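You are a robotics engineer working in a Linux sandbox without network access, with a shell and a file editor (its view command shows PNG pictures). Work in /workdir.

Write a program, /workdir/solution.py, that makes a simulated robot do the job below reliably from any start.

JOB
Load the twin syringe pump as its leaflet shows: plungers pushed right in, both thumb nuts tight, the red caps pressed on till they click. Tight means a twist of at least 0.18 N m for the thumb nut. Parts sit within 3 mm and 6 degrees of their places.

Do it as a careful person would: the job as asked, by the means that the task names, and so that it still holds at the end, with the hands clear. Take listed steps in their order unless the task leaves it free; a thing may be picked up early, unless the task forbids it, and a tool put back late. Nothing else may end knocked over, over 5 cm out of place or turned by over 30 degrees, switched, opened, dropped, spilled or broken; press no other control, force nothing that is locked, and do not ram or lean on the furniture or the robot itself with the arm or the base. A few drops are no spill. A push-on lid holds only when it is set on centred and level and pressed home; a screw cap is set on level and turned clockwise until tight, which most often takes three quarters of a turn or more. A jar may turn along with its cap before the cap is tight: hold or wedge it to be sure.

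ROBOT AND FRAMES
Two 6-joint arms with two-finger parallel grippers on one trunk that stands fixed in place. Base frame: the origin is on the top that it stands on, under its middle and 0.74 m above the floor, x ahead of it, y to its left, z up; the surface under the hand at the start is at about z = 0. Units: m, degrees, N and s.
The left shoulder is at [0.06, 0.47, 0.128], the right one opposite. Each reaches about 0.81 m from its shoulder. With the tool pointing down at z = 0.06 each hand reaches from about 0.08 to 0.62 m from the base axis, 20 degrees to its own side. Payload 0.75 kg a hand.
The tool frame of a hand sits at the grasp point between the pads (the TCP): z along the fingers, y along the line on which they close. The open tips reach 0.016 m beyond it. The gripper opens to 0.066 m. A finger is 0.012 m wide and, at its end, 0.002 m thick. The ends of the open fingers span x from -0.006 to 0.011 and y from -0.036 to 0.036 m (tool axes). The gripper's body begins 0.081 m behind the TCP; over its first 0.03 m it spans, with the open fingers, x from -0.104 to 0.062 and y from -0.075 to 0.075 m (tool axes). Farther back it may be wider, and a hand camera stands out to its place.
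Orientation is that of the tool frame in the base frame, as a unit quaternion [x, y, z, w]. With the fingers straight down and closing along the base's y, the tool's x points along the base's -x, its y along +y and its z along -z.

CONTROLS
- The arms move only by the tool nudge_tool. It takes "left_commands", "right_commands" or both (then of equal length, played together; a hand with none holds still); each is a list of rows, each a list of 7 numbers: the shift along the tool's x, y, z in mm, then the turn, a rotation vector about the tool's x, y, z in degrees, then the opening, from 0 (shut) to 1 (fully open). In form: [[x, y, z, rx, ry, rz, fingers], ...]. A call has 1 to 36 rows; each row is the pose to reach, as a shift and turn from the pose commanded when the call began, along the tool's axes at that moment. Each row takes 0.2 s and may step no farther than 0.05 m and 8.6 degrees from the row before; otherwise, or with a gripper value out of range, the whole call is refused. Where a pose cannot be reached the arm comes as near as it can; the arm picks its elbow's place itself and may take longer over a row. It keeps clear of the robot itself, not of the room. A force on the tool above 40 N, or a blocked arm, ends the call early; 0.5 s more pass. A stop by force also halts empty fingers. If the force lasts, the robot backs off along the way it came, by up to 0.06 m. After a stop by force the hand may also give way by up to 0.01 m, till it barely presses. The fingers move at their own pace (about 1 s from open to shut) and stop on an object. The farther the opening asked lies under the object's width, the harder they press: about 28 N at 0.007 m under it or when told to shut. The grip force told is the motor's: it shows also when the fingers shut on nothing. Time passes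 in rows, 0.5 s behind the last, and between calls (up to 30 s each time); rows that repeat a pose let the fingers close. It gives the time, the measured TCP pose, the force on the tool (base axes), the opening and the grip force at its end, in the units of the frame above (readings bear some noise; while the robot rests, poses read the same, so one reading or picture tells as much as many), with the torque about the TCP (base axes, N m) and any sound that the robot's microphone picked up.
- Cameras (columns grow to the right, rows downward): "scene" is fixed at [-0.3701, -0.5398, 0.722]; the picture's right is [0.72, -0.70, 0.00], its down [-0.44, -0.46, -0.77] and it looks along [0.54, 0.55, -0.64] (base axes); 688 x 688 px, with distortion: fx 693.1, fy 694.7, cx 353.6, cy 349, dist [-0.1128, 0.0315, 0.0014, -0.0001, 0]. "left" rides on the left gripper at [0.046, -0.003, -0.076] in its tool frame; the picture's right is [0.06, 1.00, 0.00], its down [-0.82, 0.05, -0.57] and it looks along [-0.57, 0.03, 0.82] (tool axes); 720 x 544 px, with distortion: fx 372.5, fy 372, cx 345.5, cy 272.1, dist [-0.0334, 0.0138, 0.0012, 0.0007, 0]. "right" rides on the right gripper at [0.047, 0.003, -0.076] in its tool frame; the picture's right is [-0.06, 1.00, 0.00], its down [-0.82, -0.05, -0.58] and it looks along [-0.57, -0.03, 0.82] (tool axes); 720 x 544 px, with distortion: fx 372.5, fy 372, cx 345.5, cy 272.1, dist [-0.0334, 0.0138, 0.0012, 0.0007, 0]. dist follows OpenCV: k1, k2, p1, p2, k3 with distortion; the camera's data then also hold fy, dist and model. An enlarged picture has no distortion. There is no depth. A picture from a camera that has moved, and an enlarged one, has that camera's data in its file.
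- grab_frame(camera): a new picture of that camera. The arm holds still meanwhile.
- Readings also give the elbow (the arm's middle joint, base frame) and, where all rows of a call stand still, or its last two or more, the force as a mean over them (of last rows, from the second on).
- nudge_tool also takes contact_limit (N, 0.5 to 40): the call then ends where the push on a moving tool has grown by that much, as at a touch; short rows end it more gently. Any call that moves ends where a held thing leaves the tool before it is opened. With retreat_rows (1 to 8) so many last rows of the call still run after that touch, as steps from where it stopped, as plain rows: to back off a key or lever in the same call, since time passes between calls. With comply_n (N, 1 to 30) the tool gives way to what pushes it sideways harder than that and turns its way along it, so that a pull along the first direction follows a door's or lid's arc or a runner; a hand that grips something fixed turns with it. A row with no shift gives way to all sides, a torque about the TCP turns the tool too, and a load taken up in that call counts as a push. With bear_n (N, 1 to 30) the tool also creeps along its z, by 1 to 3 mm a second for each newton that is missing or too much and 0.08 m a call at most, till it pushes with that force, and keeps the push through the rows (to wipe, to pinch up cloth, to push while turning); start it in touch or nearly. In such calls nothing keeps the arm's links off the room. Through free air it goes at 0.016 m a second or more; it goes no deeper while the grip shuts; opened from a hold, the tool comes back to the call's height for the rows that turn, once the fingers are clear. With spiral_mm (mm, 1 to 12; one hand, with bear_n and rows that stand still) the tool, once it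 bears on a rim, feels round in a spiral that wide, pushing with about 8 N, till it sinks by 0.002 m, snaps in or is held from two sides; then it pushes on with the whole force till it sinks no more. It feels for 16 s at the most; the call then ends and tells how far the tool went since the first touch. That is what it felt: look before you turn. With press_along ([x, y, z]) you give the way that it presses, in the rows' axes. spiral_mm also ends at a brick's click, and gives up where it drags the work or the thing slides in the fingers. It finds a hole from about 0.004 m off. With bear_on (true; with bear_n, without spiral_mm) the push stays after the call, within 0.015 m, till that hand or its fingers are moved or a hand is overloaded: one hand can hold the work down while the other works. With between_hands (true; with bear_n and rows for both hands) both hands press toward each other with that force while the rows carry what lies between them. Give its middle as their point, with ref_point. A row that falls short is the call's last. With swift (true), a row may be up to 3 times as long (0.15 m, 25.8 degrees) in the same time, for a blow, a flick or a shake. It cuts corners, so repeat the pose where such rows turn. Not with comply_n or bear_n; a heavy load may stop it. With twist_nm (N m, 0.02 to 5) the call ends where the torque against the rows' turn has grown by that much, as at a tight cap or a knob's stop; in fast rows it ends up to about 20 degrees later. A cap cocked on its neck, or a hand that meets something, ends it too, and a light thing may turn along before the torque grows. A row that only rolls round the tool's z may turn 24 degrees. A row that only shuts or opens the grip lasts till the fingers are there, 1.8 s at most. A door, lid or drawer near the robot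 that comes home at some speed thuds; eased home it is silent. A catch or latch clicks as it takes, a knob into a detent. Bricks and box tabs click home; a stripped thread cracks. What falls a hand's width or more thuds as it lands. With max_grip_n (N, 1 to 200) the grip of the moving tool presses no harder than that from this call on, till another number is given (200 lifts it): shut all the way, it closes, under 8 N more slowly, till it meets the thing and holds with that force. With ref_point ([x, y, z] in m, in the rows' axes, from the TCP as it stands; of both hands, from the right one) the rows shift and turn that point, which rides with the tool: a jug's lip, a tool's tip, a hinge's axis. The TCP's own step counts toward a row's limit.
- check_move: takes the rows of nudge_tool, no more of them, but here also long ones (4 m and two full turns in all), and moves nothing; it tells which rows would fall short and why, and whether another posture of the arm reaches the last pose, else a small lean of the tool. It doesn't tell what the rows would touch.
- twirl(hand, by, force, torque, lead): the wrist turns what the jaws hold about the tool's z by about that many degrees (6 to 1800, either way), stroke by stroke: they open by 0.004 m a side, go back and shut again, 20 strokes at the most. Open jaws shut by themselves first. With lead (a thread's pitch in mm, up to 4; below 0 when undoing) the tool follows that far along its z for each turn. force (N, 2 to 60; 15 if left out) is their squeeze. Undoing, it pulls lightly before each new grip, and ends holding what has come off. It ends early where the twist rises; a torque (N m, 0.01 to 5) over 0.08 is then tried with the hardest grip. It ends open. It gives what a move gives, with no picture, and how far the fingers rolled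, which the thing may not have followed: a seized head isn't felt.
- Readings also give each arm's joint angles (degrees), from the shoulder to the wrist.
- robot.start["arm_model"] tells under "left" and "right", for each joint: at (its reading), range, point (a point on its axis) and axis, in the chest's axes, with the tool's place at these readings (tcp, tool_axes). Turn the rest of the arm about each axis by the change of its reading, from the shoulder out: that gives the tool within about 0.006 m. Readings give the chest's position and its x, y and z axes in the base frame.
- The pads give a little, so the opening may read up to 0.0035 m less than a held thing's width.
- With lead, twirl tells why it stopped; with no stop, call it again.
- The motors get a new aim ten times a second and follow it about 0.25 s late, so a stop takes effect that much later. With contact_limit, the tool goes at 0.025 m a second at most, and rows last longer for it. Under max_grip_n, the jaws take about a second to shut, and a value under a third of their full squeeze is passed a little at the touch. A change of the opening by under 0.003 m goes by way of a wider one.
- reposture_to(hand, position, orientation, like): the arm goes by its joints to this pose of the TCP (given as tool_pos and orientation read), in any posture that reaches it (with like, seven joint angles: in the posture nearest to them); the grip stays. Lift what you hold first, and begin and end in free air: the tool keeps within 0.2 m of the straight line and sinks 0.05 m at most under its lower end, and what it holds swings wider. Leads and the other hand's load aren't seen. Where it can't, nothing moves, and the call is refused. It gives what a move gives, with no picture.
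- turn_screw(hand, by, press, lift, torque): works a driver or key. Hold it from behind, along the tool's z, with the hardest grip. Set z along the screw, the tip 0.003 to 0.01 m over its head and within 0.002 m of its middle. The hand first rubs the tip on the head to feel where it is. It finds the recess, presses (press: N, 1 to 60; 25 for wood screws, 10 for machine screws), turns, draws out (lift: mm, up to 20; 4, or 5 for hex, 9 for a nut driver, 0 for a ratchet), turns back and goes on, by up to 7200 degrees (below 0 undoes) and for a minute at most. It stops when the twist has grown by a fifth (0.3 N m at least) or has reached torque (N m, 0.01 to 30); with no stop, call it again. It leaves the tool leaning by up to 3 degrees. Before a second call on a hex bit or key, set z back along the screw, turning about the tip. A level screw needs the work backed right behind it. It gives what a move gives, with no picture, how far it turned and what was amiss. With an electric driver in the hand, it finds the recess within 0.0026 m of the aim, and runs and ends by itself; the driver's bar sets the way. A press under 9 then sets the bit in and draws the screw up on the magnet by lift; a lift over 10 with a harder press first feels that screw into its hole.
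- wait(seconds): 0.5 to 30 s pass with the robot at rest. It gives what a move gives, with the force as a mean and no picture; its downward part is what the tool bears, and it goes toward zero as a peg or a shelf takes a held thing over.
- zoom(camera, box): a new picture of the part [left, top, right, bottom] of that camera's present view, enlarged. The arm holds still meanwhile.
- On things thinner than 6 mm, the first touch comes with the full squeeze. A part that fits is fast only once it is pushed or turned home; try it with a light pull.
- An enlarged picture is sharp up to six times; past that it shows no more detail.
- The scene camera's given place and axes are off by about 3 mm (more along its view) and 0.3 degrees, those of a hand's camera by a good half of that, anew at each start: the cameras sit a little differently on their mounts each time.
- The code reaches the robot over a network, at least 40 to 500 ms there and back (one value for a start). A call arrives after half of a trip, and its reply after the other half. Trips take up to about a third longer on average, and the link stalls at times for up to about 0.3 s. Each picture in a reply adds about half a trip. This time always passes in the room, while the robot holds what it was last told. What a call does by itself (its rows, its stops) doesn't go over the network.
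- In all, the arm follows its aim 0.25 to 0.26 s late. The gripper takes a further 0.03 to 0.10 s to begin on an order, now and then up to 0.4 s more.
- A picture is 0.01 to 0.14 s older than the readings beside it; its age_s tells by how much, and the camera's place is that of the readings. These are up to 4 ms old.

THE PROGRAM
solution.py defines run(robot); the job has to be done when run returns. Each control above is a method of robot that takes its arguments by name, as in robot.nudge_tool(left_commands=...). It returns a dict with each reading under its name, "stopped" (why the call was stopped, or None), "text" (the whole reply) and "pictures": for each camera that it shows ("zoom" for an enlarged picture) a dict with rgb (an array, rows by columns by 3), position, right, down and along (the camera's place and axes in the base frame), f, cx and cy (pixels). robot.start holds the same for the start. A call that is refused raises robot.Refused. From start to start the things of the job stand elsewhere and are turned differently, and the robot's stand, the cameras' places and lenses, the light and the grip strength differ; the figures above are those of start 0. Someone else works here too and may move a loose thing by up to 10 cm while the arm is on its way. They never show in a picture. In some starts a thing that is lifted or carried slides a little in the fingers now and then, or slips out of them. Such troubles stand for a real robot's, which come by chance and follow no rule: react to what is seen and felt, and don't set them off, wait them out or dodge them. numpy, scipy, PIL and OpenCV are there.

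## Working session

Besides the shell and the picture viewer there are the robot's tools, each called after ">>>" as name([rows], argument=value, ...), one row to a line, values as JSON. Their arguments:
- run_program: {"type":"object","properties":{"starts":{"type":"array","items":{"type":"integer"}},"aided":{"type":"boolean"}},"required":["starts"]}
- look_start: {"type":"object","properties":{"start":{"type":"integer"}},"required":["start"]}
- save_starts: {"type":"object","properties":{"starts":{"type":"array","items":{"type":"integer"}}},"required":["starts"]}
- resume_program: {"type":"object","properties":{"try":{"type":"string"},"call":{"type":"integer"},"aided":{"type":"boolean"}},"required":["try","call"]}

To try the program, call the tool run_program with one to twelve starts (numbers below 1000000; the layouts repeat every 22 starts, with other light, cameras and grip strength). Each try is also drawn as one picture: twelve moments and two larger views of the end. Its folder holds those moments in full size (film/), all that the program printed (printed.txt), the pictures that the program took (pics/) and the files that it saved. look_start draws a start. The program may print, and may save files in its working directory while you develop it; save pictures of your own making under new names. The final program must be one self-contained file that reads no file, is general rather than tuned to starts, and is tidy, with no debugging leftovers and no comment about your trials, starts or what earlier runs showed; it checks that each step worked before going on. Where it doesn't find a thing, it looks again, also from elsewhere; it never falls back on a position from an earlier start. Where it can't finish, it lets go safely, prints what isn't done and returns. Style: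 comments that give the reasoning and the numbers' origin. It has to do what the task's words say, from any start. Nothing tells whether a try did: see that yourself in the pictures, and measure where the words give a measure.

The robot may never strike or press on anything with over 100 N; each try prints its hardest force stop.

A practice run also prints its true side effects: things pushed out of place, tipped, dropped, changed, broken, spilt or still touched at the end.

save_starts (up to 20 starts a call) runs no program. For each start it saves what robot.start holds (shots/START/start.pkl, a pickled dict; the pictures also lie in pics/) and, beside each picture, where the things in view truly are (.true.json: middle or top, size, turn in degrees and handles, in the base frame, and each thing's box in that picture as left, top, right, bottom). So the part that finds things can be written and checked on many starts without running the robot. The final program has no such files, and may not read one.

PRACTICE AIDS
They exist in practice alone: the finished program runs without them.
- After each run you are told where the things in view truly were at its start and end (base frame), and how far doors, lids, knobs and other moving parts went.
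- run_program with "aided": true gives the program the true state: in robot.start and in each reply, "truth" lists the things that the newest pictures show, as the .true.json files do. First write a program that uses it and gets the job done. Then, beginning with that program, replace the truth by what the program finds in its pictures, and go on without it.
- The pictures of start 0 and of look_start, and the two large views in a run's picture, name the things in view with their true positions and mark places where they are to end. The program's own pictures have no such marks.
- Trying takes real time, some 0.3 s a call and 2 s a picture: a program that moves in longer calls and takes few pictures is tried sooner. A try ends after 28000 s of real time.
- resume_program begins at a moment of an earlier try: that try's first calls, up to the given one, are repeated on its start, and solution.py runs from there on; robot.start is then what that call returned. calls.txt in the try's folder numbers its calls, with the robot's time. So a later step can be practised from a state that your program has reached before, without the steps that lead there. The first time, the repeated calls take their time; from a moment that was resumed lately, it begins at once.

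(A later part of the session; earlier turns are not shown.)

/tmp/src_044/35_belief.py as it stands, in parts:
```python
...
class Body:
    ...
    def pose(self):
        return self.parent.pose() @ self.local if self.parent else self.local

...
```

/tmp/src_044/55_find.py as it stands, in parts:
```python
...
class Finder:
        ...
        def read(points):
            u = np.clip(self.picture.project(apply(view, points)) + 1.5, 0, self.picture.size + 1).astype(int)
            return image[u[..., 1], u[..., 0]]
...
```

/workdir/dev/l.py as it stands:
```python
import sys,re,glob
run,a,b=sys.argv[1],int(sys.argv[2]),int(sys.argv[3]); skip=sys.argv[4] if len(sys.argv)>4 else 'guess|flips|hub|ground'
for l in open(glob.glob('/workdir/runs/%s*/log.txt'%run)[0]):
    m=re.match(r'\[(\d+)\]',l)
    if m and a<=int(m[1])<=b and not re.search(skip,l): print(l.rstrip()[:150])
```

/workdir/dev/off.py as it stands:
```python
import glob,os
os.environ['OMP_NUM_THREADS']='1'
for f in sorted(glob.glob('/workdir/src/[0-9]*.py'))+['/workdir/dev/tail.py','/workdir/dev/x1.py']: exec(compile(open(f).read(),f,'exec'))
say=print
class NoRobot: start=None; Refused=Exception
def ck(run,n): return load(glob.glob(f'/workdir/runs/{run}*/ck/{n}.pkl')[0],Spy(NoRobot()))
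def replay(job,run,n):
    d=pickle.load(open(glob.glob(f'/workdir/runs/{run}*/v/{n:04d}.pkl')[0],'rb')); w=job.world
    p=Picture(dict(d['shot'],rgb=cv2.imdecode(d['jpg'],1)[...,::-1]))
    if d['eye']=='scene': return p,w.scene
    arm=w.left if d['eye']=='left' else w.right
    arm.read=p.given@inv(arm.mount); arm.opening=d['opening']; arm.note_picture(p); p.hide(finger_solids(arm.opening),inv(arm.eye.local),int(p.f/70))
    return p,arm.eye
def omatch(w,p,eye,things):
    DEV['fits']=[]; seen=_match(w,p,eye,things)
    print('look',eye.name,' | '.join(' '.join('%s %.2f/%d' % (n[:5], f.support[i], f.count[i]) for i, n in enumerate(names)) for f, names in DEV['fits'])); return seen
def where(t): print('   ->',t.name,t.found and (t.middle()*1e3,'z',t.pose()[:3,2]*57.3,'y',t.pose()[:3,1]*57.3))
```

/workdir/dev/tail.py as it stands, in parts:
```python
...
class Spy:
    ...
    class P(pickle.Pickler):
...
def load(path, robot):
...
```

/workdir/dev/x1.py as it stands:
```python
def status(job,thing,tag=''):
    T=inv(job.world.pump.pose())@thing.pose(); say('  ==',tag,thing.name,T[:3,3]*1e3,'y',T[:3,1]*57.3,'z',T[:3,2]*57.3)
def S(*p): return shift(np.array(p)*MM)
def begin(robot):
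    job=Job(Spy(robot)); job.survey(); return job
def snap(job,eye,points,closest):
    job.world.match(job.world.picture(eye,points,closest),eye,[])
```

>>> run_program(starts=[47,53,66,67,70,71,72,76], aided=true)

```text
start 47: the program ran to its end; ended at 1292 s after 863 calls; force stops 0; side effects: none; picture: runs/044_start47/film.png
truly, at the start (base frame, m): syringe pump middle [0.18, 0.12, 0.056], turned -90.0 degrees; syringe barrel middle [0.084, -0.107, 0.029], turned -94.0 degrees; plunger middle [0.189, -0.109, 0.029], turned -89.0 degrees; syringe barrel middle [0.134, -0.107, 0.029], turned -92.0 degrees; plunger middle [0.239, -0.109, 0.029], turned -70.0 degrees; clamp bar middle [0.096, -0.285, 0.015], turned -57.0 degrees; pusher yoke middle [0.238, -0.377, 0.025], turned -126.0 degrees; tip cap middle [0.084, -0.218, 0.029], turned 0.0 degrees; thumb nut middle [0.189, -0.218, 0.017], turned 90.0 degrees; tip cap middle [0.129, -0.218, 0.029], turned 0.0 degrees; thumb nut middle [0.269, -0.239, 0.017], turned -164.0 degrees; blue collection tube middle [0.311, -0.552, 0.043], turned -90.0 degrees; yellow collection tube middle [0.267, -0.552, 0.043], turned -90.0 degrees; red collection tube middle [0.355, -0.552, 0.043], turned -90.0 degrees; green collection tube middle [0.399, -0.552, 0.043], turned -90.0 degrees; extraction cartridge middle [0.269, -0.599, 0.043], turned -90.0 degrees
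truly, at the end (base frame, m): syringe pump middle [0.179, 0.117, 0.056], turned -91.0 degrees; syringe barrel middle [0.214, 0.16, 0.082], turned -124.0 degrees; plunger middle [0.146, 0.13, 0.081], turned -91.0 degrees; syringe barrel middle [0.146, 0.161, 0.082], turned -93.0 degrees; plunger middle [0.214, 0.129, 0.081], turned -100.0 degrees; clamp bar middle [0.18, 0.129, 0.096], turned 90.0 degrees; pusher yoke middle [0.179, 0.059, 0.083], turned -91.0 degrees; tip cap middle [0.214, 0.213, 0.082], turned -1.0 degrees; thumb nut middle [0.18, 0.129, 0.107], turned -5.0 degrees; tip cap middle [0.146, 0.214, 0.082], turned -1.0 degrees; thumb nut middle [0.179, 0.051, 0.108], turned -106.0 degrees; blue collection tube middle [0.311, -0.552, 0.043], turned -90.0 degrees; red collection tube middle [0.355, -0.552, 0.043], turned -90.0 degrees; yellow collection tube middle [0.267, -0.552, 0.043], turned -90.0 degrees; extraction cartridge middle [0.313, -0.599, 0.043], turned -90.0 degrees; extraction cartridge middle [0.355, -0.598, 0.043], turned -90.0 degrees

start 53: the program ran to its end; ended at 1076 s after 795 calls; force stops 0; side effects: none; picture: runs/044_start53/film.png
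truly, at the start (base frame, m): syringe pump middle [0.18, 0.12, 0.056], turned -90.0 degrees; syringe barrel middle [0.08, -0.114, 0.029], turned -94.0 degrees; plunger middle [0.185, -0.117, 0.029], turned -86.0 degrees; syringe barrel middle [0.13, -0.114, 0.029], turned -93.0 degrees; plunger middle [0.235, -0.117, 0.029], turned -65.0 degrees; clamp bar middle [-0.017, -0.298, 0.005], turned 170.0 degrees; pusher yoke middle [0.297, -0.217, 0.022], turned -8.0 degrees; tip cap middle [0.08, -0.225, 0.029], turned 0.0 degrees; thumb nut middle [0.185, -0.225, 0.017], turned 90.0 degrees; tip cap middle [0.125, -0.225, 0.029], turned 0.0 degrees; thumb nut middle [0.313, -0.307, 0.007], turned -123.0 degrees; blue collection tube middle [0.311, -0.552, 0.043], turned -90.0 degrees; yellow collection tube middle [0.267, -0.552, 0.043], turned -90.0 degrees; red collection tube middle [0.355, -0.552, 0.043], turned -90.0 degrees; green collection tube middle [0.399, -0.552, 0.043], turned -90.0 degrees; parts board middle [0.16, -0.205, 0.013], turned -90.0 degrees
truly, at the end (base frame, m): syringe pump middle [0.18, 0.12, 0.056], turned -90.0 degrees; syringe barrel middle [0.214, 0.164, 0.082], turned -105.0 degrees; plunger middle [0.146, 0.133, 0.081], turned -92.0 degrees; syringe barrel middle [0.146, 0.164, 0.082], turned -98.0 degrees; plunger middle [0.214, 0.133, 0.081], turned -94.0 degrees; clamp bar middle [0.18, 0.132, 0.096], turned -90.0 degrees; pusher yoke middle [0.181, 0.062, 0.083], turned -90.0 degrees; tip cap middle [0.214, 0.217, 0.082], turned 0.0 degrees; thumb nut middle [0.18, 0.132, 0.107], turned 30.0 degrees; tip cap middle [0.146, 0.217, 0.082], turned 0.0 degrees; thumb nut middle [0.18, 0.054, 0.108], turned -82.0 degrees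; blue collection tube middle [0.311, -0.552, 0.043], turned -90.0 degrees; red collection tube middle [0.355, -0.552, 0.043], turned -90.0 degrees; extraction cartridge middle [0.313, -0.599, 0.043], turned -90.0 degrees; yellow collection tube middle [0.267, -0.552, 0.043], turned -90.0 degrees; extraction cartridge middle [0.355, -0.598, 0.043], turned -90.0 degrees

start 66: the program ran to its end; ended at 1224 s after 846 calls; force stops 0; side effects: none; picture: runs/044_start66/film.png
truly, at the start (base frame, m): syringe pump middle [0.18, 0.12, 0.056], turned -90.0 degrees; syringe barrel middle [0.08, -0.114, 0.029], turned -95.0 degrees; plunger middle [0.185, -0.116, 0.029], turned -94.0 degrees; syringe barrel middle [0.13, -0.113, 0.029], turned -93.0 degrees; plunger middle [0.235, -0.116, 0.029], turned -78.0 degrees; clamp bar middle [-0.011, -0.247, 0.005], turned -135.0 degrees; pusher yoke middle [0.332, -0.216, 0.017], turned 94.0 degrees; tip cap middle [0.08, -0.225, 0.029], turned 0.0 degrees; thumb nut middle [0.161, -0.234, 0.017], turned -99.0 degrees; tip cap middle [0.125, -0.225, 0.029], turned 0.0 degrees; thumb nut middle [0.256, -0.271, 0.017], turned 79.0 degrees; syringe pump leaflet middle [0.445, 0.084, 0.133], turned -98.0 degrees; parts board middle [0.16, -0.205, 0.013], turned -90.0 degrees; blue collection tube middle [0.311, -0.552, 0.043], turned -90.0 degrees; red collection tube middle [0.355, -0.552, 0.043], turned -90.0 degrees; yellow collection tube middle [0.267, -0.552, 0.043], turned -90.0 degrees
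truly, at the end (base frame, m): syringe pump middle [0.18, 0.12, 0.056], turned -90.0 degrees; syringe barrel middle [0.214, 0.164, 0.082], turned -91.0 degrees; plunger middle [0.146, 0.133, 0.081], turned -92.0 degrees; syringe barrel middle [0.146, 0.164, 0.082], turned -97.0 degrees; plunger middle [0.214, 0.133, 0.081], turned -90.0 degrees; clamp bar middle [0.181, 0.132, 0.096], turned -90.0 degrees; pusher yoke middle [0.179, 0.062, 0.083], turned -90.0 degrees; tip cap middle [0.214, 0.217, 0.082], turned 0.0 degrees; thumb nut middle [0.18, 0.132, 0.107], turned 150.0 degrees; tip cap middle [0.146, 0.217, 0.082], turned 0.0 degrees; thumb nut middle [0.18, 0.054, 0.108], turned 88.0 degrees; red collection tube middle [0.355, -0.552, 0.043], turned -90.0 degrees; blue collection tube middle [0.311, -0.552, 0.043], turned -90.0 degrees; extraction cartridge middle [0.355, -0.598, 0.043], turned -90.0 degrees; extraction cartridge middle [0.313, -0.599, 0.043], turned -90.0 degrees; green collection tube middle [0.399, -0.552, 0.043], turned -90.0 degrees
trying again: the picture does not show the clamp bar as expected

start 67: the program ran to its end; ended at 1294 s after 825 calls; force stops 0; side effects: none; picture: runs/044_start67/film.png
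truly, at the start (base frame, m): syringe pump middle [0.18, 0.12, 0.056], turned -90.0 degrees; syringe barrel middle [0.08, -0.114, 0.029], turned -96.0 degrees; plunger middle [0.185, -0.117, 0.029], turned -102.0 degrees; syringe barrel middle [0.13, -0.114, 0.029], turned -94.0 degrees; plunger middle [0.235, -0.117, 0.029], turned -87.0 degrees; clamp bar middle [0.065, -0.335, 0.015], turned 134.0 degrees; pusher yoke middle [0.221, -0.421, 0.017], turned 69.0 degrees; tip cap middle [0.08, -0.225, 0.029], turned 0.0 degrees; thumb nut middle [0.168, -0.226, 0.017], turned -76.0 degrees; tip cap middle [0.125, -0.225, 0.029], turned 0.0 degrees; thumb nut middle [0.326, -0.27, 0.007], turned 10.0 degrees; green collection tube middle [0.399, -0.552, 0.043], turned -90.0 degrees; red collection tube middle [0.355, -0.552, 0.043], turned -90.0 degrees; vacuum gauge middle [0.449, -0.552, 0.03], turned -90.0 degrees; extraction cartridge middle [0.399, -0.6, 0.043], turned -90.0 degrees; blue collection tube middle [0.311, -0.552, 0.043], turned -90.0 degrees
truly, at the end (base frame, m): syringe pump middle [0.18, 0.12, 0.056], turned -90.0 degrees; syringe barrel middle [0.214, 0.164, 0.082], turned -83.0 degrees; plunger middle [0.146, 0.133, 0.081], turned -91.0 degrees; syringe barrel middle [0.146, 0.164, 0.082], turned -96.0 degrees; plunger middle [0.214, 0.133, 0.081], turned -88.0 degrees; clamp bar middle [0.181, 0.132, 0.096], turned -90.0 degrees; pusher yoke middle [0.18, 0.062, 0.083], turned -91.0 degrees; tip cap middle [0.214, 0.216, 0.082], turned 0.0 degrees; thumb nut middle [0.18, 0.132, 0.107], turned -78.0 degrees; tip cap middle [0.146, 0.217, 0.082], turned 0.0 degrees; thumb nut middle [0.18, 0.054, 0.108], turned 65.0 degrees; blue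 collection tube middle [0.311, -0.552, 0.043], turned -90.0 degrees; red collection tube middle [0.355, -0.552, 0.043], turned -90.0 degrees; yellow collection tube middle [0.267, -0.552, 0.043], turned -90.0 degrees; extraction cartridge middle [0.313, -0.599, 0.043], turned -90.0 degrees; extraction cartridge middle [0.355, -0.598, 0.043], turned -90.0 degrees

start 70: the program ran to its end; ended at 1167 s after 864 calls; force stops 0; side effects: none; picture: runs/044_start70/film.png
truly, at the start (base frame, m): syringe pump middle [0.18, 0.12, 0.056], turned -90.0 degrees; syringe barrel middle [0.08, -0.114, 0.029], turned -95.0 degrees; plunger middle [0.185, -0.117, 0.029], turned -107.0 degrees; syringe barrel middle [0.13, -0.114, 0.029], turned -94.0 degrees; plunger middle [0.235, -0.117, 0.029], turned -89.0 degrees; clamp bar middle [0.012, -0.285, 0.01], turned 122.0 degrees; pusher yoke middle [0.145, -0.325, 0.027], turned 165.0 degrees; tip cap middle [0.08, -0.225, 0.029], turned 0.0 degrees; thumb nut middle [0.185, -0.225, 0.017], turned 90.0 degrees; tip cap middle [0.125, -0.225, 0.029], turned 0.0 degrees; thumb nut middle [0.316, -0.311, 0.007], turned 150.0 degrees; green collection tube middle [0.399, -0.552, 0.043], turned -90.0 degrees; red collection tube middle [0.355, -0.552, 0.043], turned -90.0 degrees; vacuum gauge middle [0.449, -0.552, 0.03], turned -90.0 degrees; extraction cartridge middle [0.399, -0.6, 0.043], turned -90.0 degrees; blue collection tube middle [0.311, -0.552, 0.043], turned -90.0 degrees
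truly, at the end (base frame, m): syringe pump middle [0.18, 0.119, 0.056], turned -90.0 degrees; syringe barrel middle [0.214, 0.163, 0.082], turned -89.0 degrees; plunger middle [0.146, 0.133, 0.081], turned -91.0 degrees; syringe barrel middle [0.146, 0.164, 0.082], turned -95.0 degrees; plunger middle [0.214, 0.132, 0.081], turned -90.0 degrees; clamp bar middle [0.18, 0.132, 0.096], turned -90.0 degrees; pusher yoke middle [0.18, 0.061, 0.083], turned -90.0 degrees; tip cap middle [0.214, 0.216, 0.082], turned -6.0 degrees; thumb nut middle [0.18, 0.131, 0.107], turned 117.0 degrees; tip cap middle [0.146, 0.216, 0.082], turned -1.0 degrees; thumb nut middle [0.18, 0.053, 0.108], turned -165.0 degrees; blue collection tube middle [0.311, -0.552, 0.043], turned -90.0 degrees; red collection tube middle [0.355, -0.552, 0.043], turned -90.0 degrees; yellow collection tube middle [0.267, -0.552, 0.043], turned -90.0 degrees; extraction cartridge middle [0.313, -0.599, 0.043], turned -90.0 degrees; extraction cartridge middle [0.355, -0.598, 0.043], turned -90.0 degrees

start 71: the program ran to its end; ended at 1265 s after 819 calls; force stops 0; side effects: none; picture: runs/044_start71/film.png
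truly, at the start (base frame, m): syringe pump middle [0.18, 0.22, 0.056], turned -90.0 degrees; syringe barrel middle [0.09, -0.001, 0.029], turned -96.0 degrees; plunger middle [0.195, -0.005, 0.029], turned -102.0 degrees; syringe barrel middle [0.14, -0.001, 0.029], turned -94.0 degrees; plunger middle [0.245, -0.005, 0.029], turned -86.0 degrees; clamp bar middle [0.086, -0.185, 0.015], turned -47.0 degrees; pusher yoke middle [0.214, -0.33, 0.017], turned 66.0 degrees; tip cap middle [0.089, -0.113, 0.029], turned 0.0 degrees; thumb nut middle [0.194, -0.113, 0.017], turned 90.0 degrees; tip cap middle [0.134, -0.113, 0.029], turned 0.0 degrees; thumb nut middle [0.331, -0.102, 0.007], turned -61.0 degrees; syringe pump leaflet middle [0.467, 0.109, 0.133], turned -90.0 degrees; parts board middle [0.169, -0.093, 0.013], turned -90.0 degrees; red collection tube middle [0.355, -0.452, 0.043], turned -90.0 degrees; yellow collection tube middle [0.267, -0.452, 0.043], turned -90.0 degrees; green collection tube middle [0.399, -0.452, 0.043], turned -90.0 degrees
truly, at the end (base frame, m): syringe pump middle [0.178, 0.227, 0.056], turned -90.0 degrees; syringe barrel middle [0.212, 0.271, 0.082], turned -108.0 degrees; plunger middle [0.144, 0.238, 0.081], turned -91.0 degrees; syringe barrel middle [0.144, 0.271, 0.082], turned -92.0 degrees; plunger middle [0.212, 0.239, 0.081], turned -95.0 degrees; clamp bar middle [0.179, 0.238, 0.096], turned 90.0 degrees; pusher yoke middle [0.178, 0.168, 0.083], turned -90.0 degrees; tip cap middle [0.212, 0.323, 0.082], turned -1.0 degrees; thumb nut middle [0.178, 0.239, 0.107], turned 65.0 degrees; tip cap middle [0.144, 0.324, 0.082], turned 0.0 degrees; thumb nut middle [0.178, 0.161, 0.108], turned 176.0 degrees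; extraction cartridge middle [0.313, -0.499, 0.043], turned -90.0 degrees; extraction cartridge middle [0.355, -0.498, 0.043], turned -90.0 degrees; extraction cartridge middle [0.269, -0.499, 0.043], turned -90.0 degrees; extraction cartridge middle [0.399, -0.5, 0.043], turned -90.0 degrees; blue collection tube middle [0.311, -0.452, 0.043], turned -90.0 degrees
trying again: the picture does not show the thumb nut as expected

start 72: the program ran to its end; ended at 1199 s after 818 calls; force stops 0; side effects: none; picture: runs/044_start72/film.png
truly, at the start (base frame, m): syringe pump middle [0.18, 0.12, 0.056], turned -90.0 degrees; syringe barrel middle [0.089, -0.131, 0.029], turned -92.0 degrees; plunger middle [0.194, -0.13, 0.029], turned -81.0 degrees; syringe barrel middle [0.139, -0.129, 0.029], turned -91.0 degrees; plunger middle [0.244, -0.129, 0.029], turned -65.0 degrees; clamp bar middle [-0.01, -0.182, 0.005], turned -76.0 degrees; pusher yoke middle [0.249, -0.395, 0.025], turned 51.0 degrees; tip cap middle [0.092, -0.242, 0.029], turned 2.0 degrees; thumb nut middle [0.189, -0.228, 0.017], turned 13.0 degrees; tip cap middle [0.137, -0.241, 0.029], turned 2.0 degrees; thumb nut middle [0.297, -0.178, 0.007], turned 17.0 degrees; blue collection tube middle [0.311, -0.552, 0.043], turned -90.0 degrees; red collection tube middle [0.355, -0.552, 0.043], turned -90.0 degrees; yellow collection tube middle [0.267, -0.552, 0.043], turned -90.0 degrees; extraction cartridge middle [0.313, -0.599, 0.043], turned -90.0 degrees; extraction cartridge middle [0.355, -0.598, 0.043], turned -90.0 degrees
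truly, at the end (base frame, m): syringe pump middle [0.18, 0.12, 0.056], turned -90.0 degrees; syringe barrel middle [0.214, 0.163, 0.082], turned -109.0 degrees; plunger middle [0.146, 0.133, 0.081], turned -91.0 degrees; syringe barrel middle [0.146, 0.164, 0.082], turned -92.0 degrees; plunger middle [0.214, 0.132, 0.081], turned -95.0 degrees; clamp bar middle [0.181, 0.131, 0.096], turned 90.0 degrees; pusher yoke middle [0.181, 0.062, 0.083], turned -90.0 degrees; tip cap middle [0.214, 0.216, 0.082], turned 0.0 degrees; thumb nut middle [0.18, 0.054, 0.108], turned -54.0 degrees; tip cap middle [0.146, 0.217, 0.082], turned 0.0 degrees; thumb nut middle [0.18, 0.132, 0.107], turned -109.0 degrees; blue collection tube middle [0.311, -0.552, 0.043], turned -90.0 degrees; red collection tube middle [0.355, -0.552, 0.043], turned -90.0 degrees; yellow collection tube middle [0.267, -0.552, 0.043], turned -90.0 degrees; extraction cartridge middle [0.313, -0.599, 0.043], turned -90.0 degrees; extraction cartridge middle [0.355, -0.598, 0.043], turned -90.0 degrees

start 76: the program ran to its end; ended at 1139 s after 843 calls; force stops 0; side effects: none; picture: runs/044_start76/film.png
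truly, at the start (base frame, m): syringe pump middle [0.18, 0.12, 0.056], turned -90.0 degrees; syringe barrel middle [0.08, -0.114, 0.029], turned -94.0 degrees; plunger middle [0.185, -0.116, 0.029], turned -83.0 degrees; syringe barrel middle [0.13, -0.113, 0.029], turned -93.0 degrees; plunger middle [0.235, -0.116, 0.029], turned -71.0 degrees; clamp bar middle [0.085, -0.292, 0.015], turned 85.0 degrees; pusher yoke middle [0.232, -0.339, 0.027], turned -38.0 degrees; tip cap middle [0.08, -0.225, 0.029], turned 0.0 degrees; thumb nut middle [0.185, -0.225, 0.017], turned 90.0 degrees; tip cap middle [0.125, -0.225, 0.029], turned 0.0 degrees; thumb nut middle [0.308, -0.246, 0.007], turned -35.0 degrees; blue collection tube middle [0.311, -0.552, 0.043], turned -90.0 degrees; red collection tube middle [0.355, -0.552, 0.043], turned -90.0 degrees; yellow collection tube middle [0.267, -0.552, 0.043], turned -90.0 degrees; green collection tube middle [0.399, -0.552, 0.043], turned -90.0 degrees; extraction cartridge middle [0.313, -0.599, 0.043], turned -90.0 degrees
truly, at the end (base frame, m): syringe pump middle [0.18, 0.12, 0.056], turned -90.0 degrees; syringe barrel middle [0.214, 0.164, 0.082], turned -113.0 degrees; plunger middle [0.146, 0.133, 0.081], turned -92.0 degrees; syringe barrel middle [0.146, 0.164, 0.082], turned -97.0 degrees; plunger middle [0.214, 0.133, 0.081], turned -97.0 degrees; clamp bar middle [0.181, 0.132, 0.096], turned -90.0 degrees; pusher yoke middle [0.18, 0.062, 0.083], turned -90.0 degrees; tip cap middle [0.214, 0.217, 0.082], turned 0.0 degrees; thumb nut middle [0.18, 0.132, 0.107], turned 51.0 degrees; tip cap middle [0.146, 0.217, 0.082], turned 0.0 degrees; thumb nut middle [0.18, 0.054, 0.108], turned 50.0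 degrees; blue collection tube middle [0.311, -0.552, 0.043], turned -90.0 degrees; red collection tube middle [0.355, -0.552, 0.043], turned -90.0 degrees; yellow collection tube middle [0.267, -0.552, 0.043], turned -90.0 degrees; extraction cartridge middle [0.313, -0.599, 0.043], turned -90.0 degrees; extraction cartridge middle [0.355, -0.598, 0.043], turned -90.0 degrees
```

```bash
cd /workdir; python dev/r.py 044; cat dev/r.py; cat runs/044_start71/printed.txt | head; ls runs/044_start71
```

```text
044_start47 
  [21] 0 barrel H p-0.1/0.8 ok(0.7,0.2) 
  [60] 1 barrel H p-0.0/0.7 ok(0.8,0.1) 
  [106] 2 clamp bar H H p0.1/0.3 ok(1.0,0.1) 
  [177] 3 thumb nut H H p-1.8/0.6 s s s s s s s s ok(-6.5,0.2) 
  [398] 4 plunger H p27.9/1.0 p-0.2/1.6 ok(0.0,1.4) 
  [446] 5 plunger H p29.7/0.6 p0.1/1.7 ok(0.7,1.4) 
  [497] 6 yoke H p3.1/0.6 p3.6/0.1 p1.4/0.5 ok(0.2,0.5) 
  [574] 7 thumb nut H p-0.8/0.4 s s s s s s s s s ok(-5.6,0.3) 
  [743] 8 cap H H <snap> ok(-1.0,1.6) 
  [800] 9 cap H H <snap> ok(-1.3,1.5) [863] END
044_start53 
  [27] 0 barrel H p-0.1/0.9 ok(0.5,0.4) 
  [71] 1 barrel H p-0.3/0.8 ok(0.3,0.4) 
  [108] 2 clamp bar H H p0.3/0.8 ok(1.2,0.6) 
  [175] 3 thumb nut H H p-0.5/0.1 s s s s s s s s ok(-5.7,0.3) 
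  [366] 4 plunger H p28.0/0.2 p-1.1/2.0 ok(-0.6,1.7) 
  [419] 5 plunger H p27.6/0.8 p-1.0/3.9 ok(-0.3,1.8) 
  [469] 6 yoke H p1.0/0.9 ok(0.1,0.6) 
  [514] 7 thumb nut H p-0.5/0.2 s s s s s s s s ok(-5.5,0.6) 
  [683] 8 cap H H <snap> ok(-0.3,1.2) 
  [740] 9 cap H H <snap> ok(-0.5,1.1) [795] END
044_start66 
  [37] 0 barrel H p-0.0/0.6 ok(0.0,0.3) 
  [81] 1 barrel H p0.1/0.6 ok(0.4,0.4) 
  [116] 2 clamp bar [123] TROUBLE the picture does not show the clamp bar as expected  
  [123] 2 clamp bar H H p0.1/0.7 ok(0.9,0.5) 
  [203] 3 thumb nut H H p-1.1/0.2 s s s s s s s s ok(-5.9,0.2) 
  [408] 4 plunger H p29.5/1.3 p-0.3/0.5 ok(0.2,0.1) 
  [456] 5 plunger H p28.4/0.5 p-0.1/1.4 ok(0.0,1.7) 
  [508] 6 yoke H H p1.6/0.5 ok(0.3,0.6) 
  [585] 7 thumb nut H p-0.3/0.2 s s s s s s s s ok(-5.3,0.6) 
  [728] 8 cap H H <snap> ok(-0.8,1.5) 
  [789] 9 cap H H <snap> ok(-0.8,1.2) [846] END
044_start67 
  [31] 0 barrel H p-0.3/0.9 ok(-0.6,0.8) 
  [71] 1 barrel H p-0.3/0.8 ok(0.1,0.4) 
  [109] 2 clamp bar H H p0.3/0.8 ok(0.5,0.5) 
  [182] 3 thumb nut H H p-1.2/0.4 s s s s s s s s ok(-6.3,0.3) 
  [375] 4 plunger H p28.0/0.2 p-0.5/1.8 ok(-0.2,1.8) 
  [428] 5 plunger H p27.8/0.9 p-0.0/1.1 ok(0.2,0.8) 
  [479] 6 yoke H p1.6/0.8 ok(0.6,0.6) 
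  [526] 7 thumb nut H p-0.5/0.2 s s s s s s s s ok(-5.3,0.3) 
  [699] 8 cap H H <snap> ok(-0.6,1.3) 
  [763] 9 cap H H <snap> ok(-0.9,0.9) [825] END
044_start70 
  [27] 0 barrel H p2.6/5.1 p-0.4/0.9 ok(-0.8,0.8) 
  [74] 1 barrel H p0.1/0.6 ok(-0.5,0.8) 
  [116] 2 clamp bar H H p0.3/0.8 ok(1.1,0.6) 
  [192] 3 thumb nut H H p-1.4/0.5 s s s s s s s s ok(-6.4,0.4) 
  [409] 4 plunger H p28.3/1.4 p-0.6/1.8 ok(0.6,1.7) 
  [469] 5 plunger H p31.1/0.6 p-0.0/1.5 ok(-0.0,1.3) 
  [515] 6 yoke H p0.5/0.8 ok(-0.0,0.5) 
  [572] 7 thumb nut H p-1.1/0.7 s s s s s s s s ok(-5.1,0.7) 
  [726] 8 cap H H <snap> ok(-0.6,1.7) 
  [787] 9 cap H H <snap> ok(-0.8,1.4) [864] END
044_start71 
  [28] 0 barrel H p-0.4/0.4 ok(-1.1,0.7) 
  [56] 1 barrel H p-0.2/0.6 ok(-1.1,0.8) 
  [91] 2 clamp bar H H p0.2/0.4 ok(0.7,0.4) 
  [162] 3 thumb nut H H p-1.1/0.1 s s s s s s s s ok(-6.3,0.2) 
  [357] 4 plunger H p28.6/1.2 p-0.2/0.3 ok(0.4,0.7) 
  [414] 5 plunger H p29.4/1.6 p0.2/0.5 ok(0.9,2.0) 
  [478] 6 yoke H H p1.1/0.3 ok(0.4,0.6) 
  [548] 7 thumb nut H [591] TROUBLE the picture does not show the thumb nut as expected  
  [591] 7 thumb nut H p-0.8/0.3 s s s s s s s s ok(-5.6,0.2) 
  [756] 8 cap H <snap> ok(-0.9,1.4) 
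  [787] 9 cap H <snap> ok(-1.2,1.5) [819] END
044_start72 
  [23] 0 barrel H p0.0/0.6 ok(0.0,0.2) 
  [56] 1 barrel H p-0.1/0.7 ok(-0.2,0.6) 
  [97] 2 clamp bar H H p7.0/1.1 p7.1/7.0 p0.2/0.8 ok(0.5,0.6) 
  [186] 3 thumb nut H H p-1.4/0.4 s s s s s s s s ok(-6.1,0.3) 
  [388] 4 plunger H p27.8/0.6 p-0.2/1.5 ok(0.1,1.4) 
  [445] 5 plunger H p31.0/2.0 p0.3/0.9 ok(0.7,1.4) 
  [497] 6 yoke H p0.1/0.9 ok(0.4,1.1) 
  [548] 7 thumb nut H p-0.3/0.2 s s s s s s s s ok(-5.5,0.2) 
  [696] 8 cap H H <snap> ok(-0.7,1.2) 
  [751] 9 cap H H <snap> ok(-1.1,0.9) [818] END
044_start76 
  [20] 0 barrel H p-0.5/1.0 ok(-0.8,1.0) 
  [57] 1 barrel H p-0.3/0.8 ok(-0.2,0.6) 
  [97] 2 clamp bar H H p0.1/0.7 ok(0.5,0.7) 
  [167] 3 thumb nut H H p-1.4/0.4 s s s s s s s s ok(-6.2,0.2) 
  [376] 4 plunger H p28.9/0.5 p-0.7/2.4 ok(-0.3,2.0) 
  [427] 5 plunger H p29.3/1.4 p-0.7/2.5 ok(0.0,1.5) 
  [478] 6 yoke H p1.0/0.8 ok(0.3,0.5) 
  [529] 7 thumb nut H p-0.5/0.4 s s s s s s s s s ok(-5.7,0.4) 
  [725] 8 cap H H <snap> ok(-0.7,1.5) 
  [777] 9 cap H H <snap> ok(-0.6,1.2) [843] END
import sys,glob,re
for d in sorted(glob.glob('/workdir/runs/%s*'%sys.argv[1])):
    L=open(d+'/log.txt').read().split('\n'); out=[]
    for l in L:
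        if 'CHECKPOINT' in l: out.append('\n  '+re.sub('CHECKPOINT seat ','',l))
        elif '== released' in l: w=l.split(); k=[i for i,x in enumerate(w) if re.match(r'-?\d+\.\d',x)]; out.append('ok(%.1f,%.1f)'%(float(w[k[0]]),float(w[k[1]])))
        elif '== pushed' in l: w=l.split(); out.append('p%s/%s'%(w[-3],w[-1]))
        elif ' held ' in l: out.append('H')
        elif 'stroke' in l: out.append('s')
        elif 'SOUND' in l: out.append('<%s>'%l.split('heard:')[-1].strip())
        elif ' DROP ' in l or 'SKIP' in l or 'TRUTH' in l or 'RELOCATED' in l or 'TROUBLE' in l or 'STOPPED' in l or 'CRASH' in l or 'END' in l: out.append(l[:150])
    print(d.split('/')[-1],' '.join(out))
    p=open(d+'/printed.txt').read().strip()

trying again: the picture does not show the thumb nut as expected
calls.txt
ck
film
film.png
joints.pkl
log.txt
pics
printed.txt
replies.txt
solution.py
v
```

View /workdir/runs/044_start71/film.png

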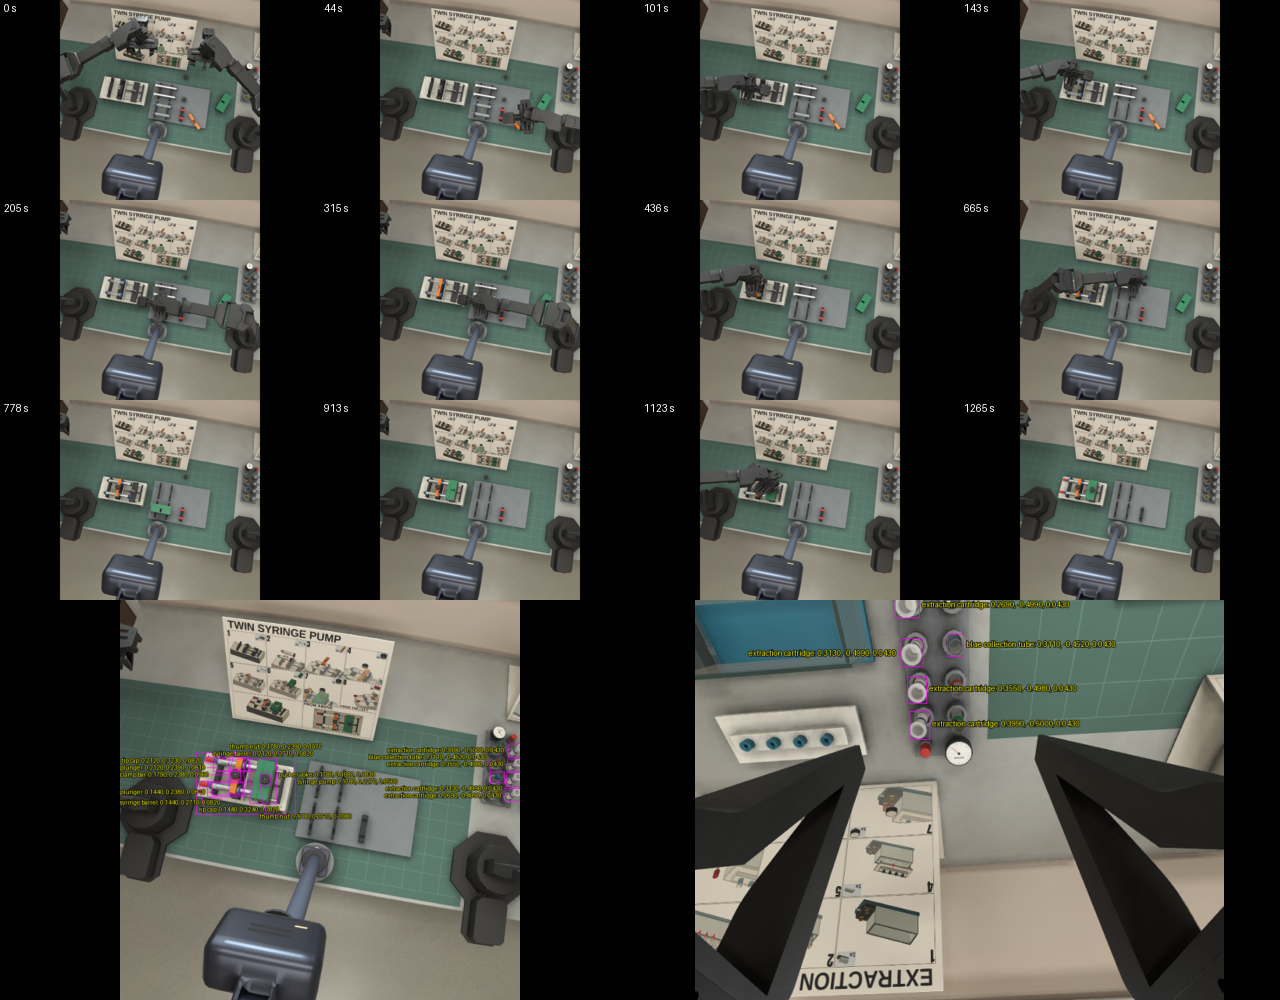

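```bash
cd /workdir; python dev/l.py 044_start71 385 414 'look|ground' | cut -c1-170 | tail -32; python dev/l.py 044_start71 445 478 'look|ground' | cut -c1-170 | tail -32
```

```text
[385]    push left 55.3 borne 0.5 [-0.  -0.   0.5] [-0.   0.1 -0.2] F [  1.7 -11.3  -0.4]
[386]    push left 51.7 borne 0.5 [-0.8  0.   0.5] [-0.   0.1 -0.2] F [  2.6 -10.5  -1.4]
[387]    push left 47.7 borne 0.9 [-0.3  0.   0.1] [ 0.2  0.3 -0.4] F [ 2.4 -9.4 -1.2]
[388]    push left 42.9 borne 0.7 [ 0.1 -0.   0.3] [ 0.1  0.2 -0.4] F [  2.  -10.4  -2.1]
[389]    push left 38.7 borne 0.5 [-0.2 -0.   0.6] [ 0.1  0.2 -0.4] F [  0.9 -10.2  -1.3]
[390]    push left 34.7 borne 0.5 [ 0.2 -0.   0.7] [ 0.1  0.2 -0.4] F [  1.8 -10.3  -1.5]
[391]    push left 29.7 borne 0.2 [ 0.3 -0.   1.2] [ 0.1  0.2 -0.4] F [ 1.9 -9.9 -2.2]
[392]    push left 25.5 borne 0.5 [-0.  -0.   1.1] [ 0.1  0.4 -0.3] F [  1.9 -10.7  -1.1]
[393]    push left 21.2 borne 0.6 [-0.  -0.   1.1] [ 0.2  0.4 -0.3] F [ 3.2 -9.9 -1.3]
[394]    push left 16.8 borne 0.8 [ 0.2 -0.   0.9] [ 0.2  0.4 -0.3] F [ 1.8 -9.  -2.2]
[395]    push left 12.2 borne 0.6 [ 0.2 -0.   1. ] [ 0.2  0.4 -0.3] F [  3.  -10.4  -1.9]
[396]    push left 8.6 borne 0.8 [ 0.3 -0.   1. ] [ 0.2  0.4 -0.3] F [  3.  -10.6  -2. ]
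[397]    push left 4.0 borne 0.6 [ 0.4 -0.   1.1] [ 0.2  0.3 -0.2] F [  1.5 -11.1  -2.7]
[398]    push left 0.3 borne 0.9 [ 0.5 -0.   0.7] [ 0.2  0.4 -0.1] F [  1.4 -11.7  -3.3]
[399]   == pushed short 28.6 aside 1.2
[400]    push left 30.8 borne 0.9 [ 0.3 -0.   0.5] [0.1 0.7 0.2] F [ 0.4 -6.9 -3.1]
[401]    push left 26.9 borne 0.5 [ 0.3 -0.   1. ] [-0.1  0.2  0.1] F [ 2.6 -9.1 -0.8]
[402]    push left 23.5 borne 0.2 [-0.  -0.   0.9] [ 0.   0.1 -0.1] F [ 1.8 -8.7  0. ]
[403]    push left 19.0 borne 0.2 [-0.1 -0.   0.7] [-0.1  0.2 -0.1] F [ 1.9 -8.7  0.2]
[404]    push left 13.9 borne -0.1 [-0.1 -0.   0.7] [-0.1 -0.  -0.1] F [ 1.7 -9.6 -0.6]
[405]    push left 9.8 borne -0.0 [-0.  -0.   0.7] [-0.2 -0.  -0.1] F [ 0.8 -8.5 -1.5]
[406]    push left 5.4 borne 0.3 [-0.2 -0.   0.5] [-0.1  0.1 -0.1] F [  2.7 -10.6  -1.7]
[407]    push left 5.2 borne 3.0 [ 0.2  0.  -1. ] [0.1 1.  0.2] F [  4.1 -18.7  -6.3]
[408]    push left 2.9 borne 4.5 [-0.5  0.  -0.7] [-0.1  0.9  0.3] F [  2.  -19.9 -11.3]
[409]    push left 1.9 borne 5.3 [-1.3  0.  -0.5] [-0.1  0.7  0.3] F [  2.8 -20.7  -8.9]
[411]   == pushed short -0.2 aside 0.3
[414]   == released plunger 0.4337466358208808 0.7493301115705331 []
[414] CHECKPOINT seat 5 plunger
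[414] plan plunger cost 3.7 left grip 1 gape 17 False
[446] align [ 0.7  0.2 -0.5] [-0.   0.4 -0. ]
[447]    push left 57.6 borne -0.0 [ 1.3 -0.   0.3] [-0.1 -0.1  0. ] F [  4.3 -11.   -1.1]
[448]    push left 54.3 borne -0.0 [ 0.8 -0.  -0.3] [-0.1 -0.1 -0.1] F [  2.7 -11.2  -0.9]
[449]    push left 51.4 borne 0.0 [ 0.9 -0.   0.3] [-0.1 -0.1 -0.1] F [  3.  -10.6  -0.9]
[450]    push left 46.4 borne 0.1 [ 0.7 -0.  -0.4] [-0.1 -0.  -0.1] F [  3.8 -10.8  -0.2]
[451]    push left 42.3 borne 0.3 [ 0.7 -0.  -0.2] [-0.1 -0.  -0.1] F [  2.9 -11.   -1.1]
[452]    push left 36.9 borne 0.1 [ 0.8 -0.   0.2] [-0.1 -0.  -0. ] F [  4.  -11.4  -1.7]
[453]    push left 32.8 borne 0.1 [ 0.6 -0.   0.4] [-0.1 -0.  -0. ] F [ 3.2 -9.7 -1.3]
[454]    push left 28.3 borne 0.3 [ 0.7 -0.   0.3] [-0.2  0.  -0. ] F [  4.  -10.3  -0.9]
[455]    push left 23.4 borne 0.3 [ 0.5 -0.   0.3] [-0.1  0.1 -0.1] F [ 4.9 -9.6 -1.3]
[456]    push left 18.2 borne 0.0 [ 0.9 -0.   0.3] [-0.2  0.  -0.1] F [ 2.6 -9.9 -1.9]
[457]    push left 13.7 borne 0.1 [ 0.6 -0.   0.2] [-0.2  0.2 -0. ] F [ 4.7 -9.9 -1.4]
[458]    push left 9.2 borne 0.3 [ 0.7 -0.   0. ] [-0.1  0.2 -0. ] F [ 5.5 -9.2 -3. ]
[459]    push left 4.3 borne 0.1 [ 0.7 -0.   0.3] [-0.1  0.  -0. ] F [ 4.3 -9.9 -1.9]
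[460]    push left 0.2 borne 0.3 [ 0.8 -0.   0. ] [-0.1  0.2 -0. ] F [  5.2 -10.9  -2.1]
[461]   == pushed short 29.4 aside 1.6
[462]    push left 31.2 borne -0.0 [ 0.4 -0.   1.6] [-0.2  0.3 -0. ] F [ 3.1 -6.5 -1.1]
[463]    push left 28.9 borne 0.2 [ 0.1 -0.   1.6] [-0.1  0.1 -0. ] F [ 3.8 -9.  -1.8]
[464]    push left 25.2 borne 0.1 [ 0.2 -0.   1.4] [-0.1  0.1  0.1] F [ 4.  -9.7  0. ]
[465]    push left 20.8 borne 0.2 [ 0.4 -0.   1.3] [-0.1  0.2  0.1] F [ 3.8 -8.7  0.8]
[466]    push left 15.8 borne 0.1 [ 0.2 -0.   1.2] [-0.   0.1  0.1] F [ 5.2 -9.  -0.6]
[467]    push left 11.2 borne 0.1 [ 0.8 -0.   1.1] [-0.1  0.2  0.1] F [ 4.9 -9.9 -1.4]
[468]    push left 6.2 borne 0.1 [ 0.7 -0.   0.8] [-0.1  0.2  0.1] F [ 5.1 -9.8 -0.1]
[469]    push left 5.5 borne 1.9 [ 0.7 -0.   0.3] [0.1 0.6 0.3] F [  5.7 -14.4  -3.8]
[470]    push left 5.2 borne 4.2 [ 0.9 -0.  -0.7] [0.3 1.1 0.5] F [  8.7 -21.6  -7.4]
[471]    push left 3.0 borne 4.9 [ 0.8 -0.  -0.9] [0.1 1.1 0.3] F [  7.5 -21.9 -10.3]
[472]    push left 1.1 borne 4.6 [ 0.8 -0.   0. ] [0.2 0.9 0.4] F [  9.3 -20.7  -8.2]
[473]    push left -0.4 borne 4.4 [ 0.5 -0.  -0.2] [0.2 0.9 0.4] F [  9.6 -20.1  -7.9]
[475]   == pushed short 0.2 aside 0.5
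[478]   == released plunger 0.8672686429845033 1.9972129227325397 []
[478] CHECKPOINT seat 6 yoke
[478] plan yoke cost 3.9 right grip 17 gape 17 [107.9  -6.4  23.6   0.    0.    1. ]
```

```bash
cd /workdir; for d in runs/044_*; do echo $d; grep -B3 "released thumb" $d/log.txt | grep -E "^\[[0-9]+\] 0\.[0-9]+ \[" | awk '{n=NF; s=$1" "substr($2,1,5); for(i=(n-9>3?n-9:3);i<=n;i++) s=s" "$i; print s}'; done; cat > /tmp/t23.py <<'EOF'
exec(open('/workdir/dev/off.py').read())
np.set_printoptions(precision=1, suppress=True, linewidth=200)
for d in sorted(glob.glob('/workdir/runs/044_*')):
    r=d.split('/')[-1]; P=[]
    for n in sorted(int(f[:-4]) for f in os.listdir(d+'/ck') if f.endswith('pkl')):
        job=ck(r,n); P.append((len(job.done),job.world.pump.pose()[1,3]*1e3))
    print(r,' '.join('%d:%.1f'%p for p in P))
EOF
cd dev; python /tmp/t23.py
```

```text
runs/044_start47
[395] 0.110 [0.0, 0.0, 0.12, 0.11, 0.15, 0.2, 0.29, 0.28, 0.28]
[740] 0.095 [0.0, 0.0, 0.15, 0.25, 0.27, 0.27, 0.25, 0.33]
runs/044_start53
[363] 0.113 0.24, 0.24, 0.27, 0.24, 0.27, 0.26, 0.25, 0.25, 0.29, 0.31]
[680] 0.090 [0.0, 0.0, 0.14, 0.11, 0.22, 0.26, 0.29, 0.28]
runs/044_start66
[405] 0.111 0.27, 0.15, 0.21, 0.25, 0.24, 0.28, 0.24, 0.26, 0.28, 0.31]
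[725] 0.113 [0.0, 0.0, 0.15, 0.29, 0.32, 0.28]
runs/044_start67
[372] 0.105 0.13, 0.22, 0.21, 0.01, 0.22, 0.23, 0.22, 0.3, 0.27, 0.28]
[696] 0.102 [0.0, 0.0, 0.14, 0.15, 0.24, 0.29, 0.27, 0.33]
runs/044_start70
[406] 0.131 0.1, 0.22, 0.17, 0.28, 0.19, 0.27, 0.18, 0.29, 0.3, 0.28]
[723] 0.123 [0.0, 0.0, 0.24, 0.16, 0.15, 0.31, 0.31, 0.32]
runs/044_start71
[354] 0.073 0.24, 0.18, 0.19, 0.28, 0.21, 0.22, 0.24, 0.28, 0.26, 0.28]
[753] 0.082 [0.0, 0.0, 0.24, 0.2, 0.17, 0.29, 0.29, 0.36]
runs/044_start72
[385] 0.118 0.12, 0.09, 0.15, 0.17, 0.22, 0.24, 0.24, 0.27, 0.26, 0.29]
[693] 0.124 -0.02, 0.07, 0.07, 0.19, 0.23, 0.21, 0.18, 0.19, 0.36, 0.38]
runs/044_start76
[373] 0.115 0.03, 0.15, 0.21, 0.23, 0.23, 0.28, 0.2, 0.25, 0.32, 0.3]
[722] 0.102 [0.0, 0.0, 0.13, 0.26, 0.3, 0.27]
044_start47 0:116.4 1:117.6 2:117.8 3:117.5 4:117.6 5:117.9 6:117.9 7:118.2 8:116.6 9:115.5
044_start53 0:126.3 1:124.7 2:124.6 3:124.6 4:125.8 5:124.2 6:123.9 7:124.0 8:123.7 9:123.6
044_start66 0:124.1 1:121.0 2:120.8 2:120.9 3:121.2 4:121.6 5:120.9 6:120.7 7:120.8 8:120.8 9:121.3
044_start67 0:119.2 1:118.8 2:118.8 3:119.6 4:119.8 5:119.3 6:119.3 7:119.6 8:119.6 9:119.9
044_start70 0:118.1 1:119.3 2:119.4 3:118.4 4:118.3 5:118.4 6:118.4 7:118.7 8:118.2 9:118.5
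044_start71 0:216.9 1:217.3 2:217.3 3:216.7 4:217.0 5:217.1 6:218.4 7:220.6 7:220.5 8:222.1 9:221.7
044_start72 0:118.5 1:120.2 2:120.2 3:120.3 4:119.6 5:119.0 6:118.9 7:119.1 8:119.2 9:119.2
044_start76 0:118.2 1:119.5 2:119.6 3:118.9 4:119.0 5:118.9 6:118.8 7:119.1 8:119.1 9:119.3
```

```bash
cd /workdir; ls shots/0/pics; python - <<'EOF'
import json,glob
d=json.load(open(glob.glob('shots/0/pics/*scene.true.json')[0]))
print(type(d)); 
for t in (d if isinstance(d,list) else d.get('things',d)): print(t)
EOF
ls runs/044_start71/film | tail; grep -A3 "^--- 81[0-9] " runs/044_start71/replies.txt | cut -c1-200 | head -30
```

```text
000_left.json
000_left.png
000_left.true.json
000_right.json
000_right.png
000_right.true.json
000_scene.json
000_scene.png
000_scene.true.json
<class 'dict'>
{'name': 'syringe pump', 'centre': [0.18, 0.12, 0.056], 'size': [0.25, 0.125, 0.112], 'yaw': -90.0, 'tilt': 0, 'foot_top_z': [0.0, 0.113], 'box': [233, 289, 394, 416]}
{'name': 'syringe barrel', 'centre': [0.08, -0.114, 0.029], 'size': [0.03, 0.03, 0.099], 'yaw': -95.0, 'tilt': 90, 'foot_top_z': [0.014, 0.044], 'box': [345, 440, 406, 490]}
{'name': 'plunger', 'centre': [0.185, -0.116, 0.029], 'size': [0.022, 0.022, 0.125], 'yaw': -94.0, 'tilt': 90, 'foot_top_z': [0.018, 0.04], 'box': [390, 397, 464, 453]}
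{'name': 'syringe barrel', 'centre': [0.13, -0.113, 0.029], 'size': [0.03, 0.03, 0.099], 'yaw': -93.0, 'tilt': 90, 'foot_top_z': [0.014, 0.044], 'box': [370, 421, 431, 470]}
{'name': 'plunger', 'centre': [0.235, -0.116, 0.029], 'size': [0.022, 0.022, 0.125], 'yaw': -78.0, 'tilt': 90, 'foot_top_z': [0.018, 0.04], 'box': [413, 380, 486, 434]}
{'name': 'clamp bar', 'centre': [-0.011, -0.247, 0.005], 'size': [0.016, 0.096, 0.009], 'yaw': -135.0, 'tilt': 0, 'foot_top_z': [0.0, 0.009], 'box': [356, 567, 438, 583]}
{'name': 'pusher yoke', 'centre': [0.332, -0.216, 0.017], 'size': [0.044, 0.104, 0.035], 'yaw': 94.0, 'tilt': 0, 'foot_top_z': [0.0, 0.035], 'box': [508, 379, 573, 447]}
{'name': 'tip cap', 'centre': [0.08, -0.225, 0.029], 'size': [0.013, 0.013, 0.022], 'yaw': 0.0, 'tilt': 90, 'foot_top_z': [0.021, 0.037], 'box': [425, 499, 445, 517]}
{'name': 'thumb nut', 'centre': [0.161, -0.234, 0.017], 'size': [0.026, 0.026, 0.014], 'yaw': -99.0, 'tilt': 0, 'foot_top_z': [0.01, 0.024], 'box': [469, 472, 490, 492]}
{'name': 'tip cap', 'centre': [0.125, -0.225, 0.029], 'size': [0.013, 0.013, 0.022], 'yaw': 0.0, 'tilt': 90, 'foot_top_z': [0.021, 0.037], 'box': [448, 480, 467, 498]}
{'name': 'thumb nut', 'centre': [0.256, -0.271, 0.017], 'size': [0.026, 0.026, 0.014], 'yaw': 79.0, 'tilt': 0, 'foot_top_z': [0.01, 0.024], 'box': [533, 449, 554, 468]}
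{'name': 'green collection tube', 'centre': [0.399, -0.552, 0.043], 'size': [0.016, 0.016, 0.075], 'yaw': -90.0, 'tilt': 0, 'foot_top_z': [0.005, 0.08]}
{'name': 'red collection tube', 'centre': [0.355, -0.552, 0.043], 'size': [0.016, 0.016, 0.075], 'yaw': -90.0, 'tilt': 0, 'foot_top_z': [0.005, 0.08]}
{'name': 'vacuum gauge', 'centre': [0.449, -0.552, 0.03], 'size': [0.04, 0.04, 0.036], 'yaw': -90.0, 'tilt': 0, 'foot_top_z': [0.012, 0.048]}
{'name': 'blue collection tube', 'centre': [0.311, -0.552, 0.043], 'size': [0.016, 0.016, 0.075], 'yaw': -90.0, 'tilt': 0, 'foot_top_z': [0.005, 0.08]}
{'name': 'extraction cartridge', 'centre': [0.399, -0.6, 0.043], 'size': [0.022, 0.022, 0.075], 'yaw': -90.0, 'tilt': 3, 'foot_top_z': [0.004, 0.081]}
02_101s.png
03_143s.png
04_205s.png
05_315s.png
06_436s.png
07_665s.png
08_778s.png
09_913s.png
10_1123s.png
11_1265s.png
--- 810 zoom {'camera': 'left', 'box': [0, 0, 720, 544]}
0.98 times; it has an f, cx and cy of its own
--- 811 nudge_tool {}
time_s: 1249.9
left_tool_pos: [0.2131, 0.3343, 0.0931]
left_orientation: [0.731, 0.677, -0.058, 0.054]
--
--- 812 nudge_tool {}
time_s: 1251.4
left_tool_pos: [0.2128, 0.3311, 0.0933]
left_orientation: [0.731, 0.677, -0.058, 0.053]
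--
--- 813 nudge_tool {}
time_s: 1253.0
left_tool_pos: [0.2132, 0.3279, 0.0927]
left_orientation: [0.731, 0.678, -0.058, 0.053]
--
--- 814 nudge_tool {}
time_s: 1254.5
left_tool_pos: [0.2133, 0.3256, 0.093]
left_orientation: [0.731, 0.679, -0.053, 0.05]
--
--- 815 nudge_tool {'max_grip_n': 200}
time_s: 1255.8
left_tool_pos: [0.2144, 0.3223, 0.0933]
left_orientation: [0.731, 0.678, -0.053, 0.056]
--
--- 816 nudge_tool {}
time_s: 1258.0
left_tool_pos: [0.2132, 0.3218, 0.1376]
```

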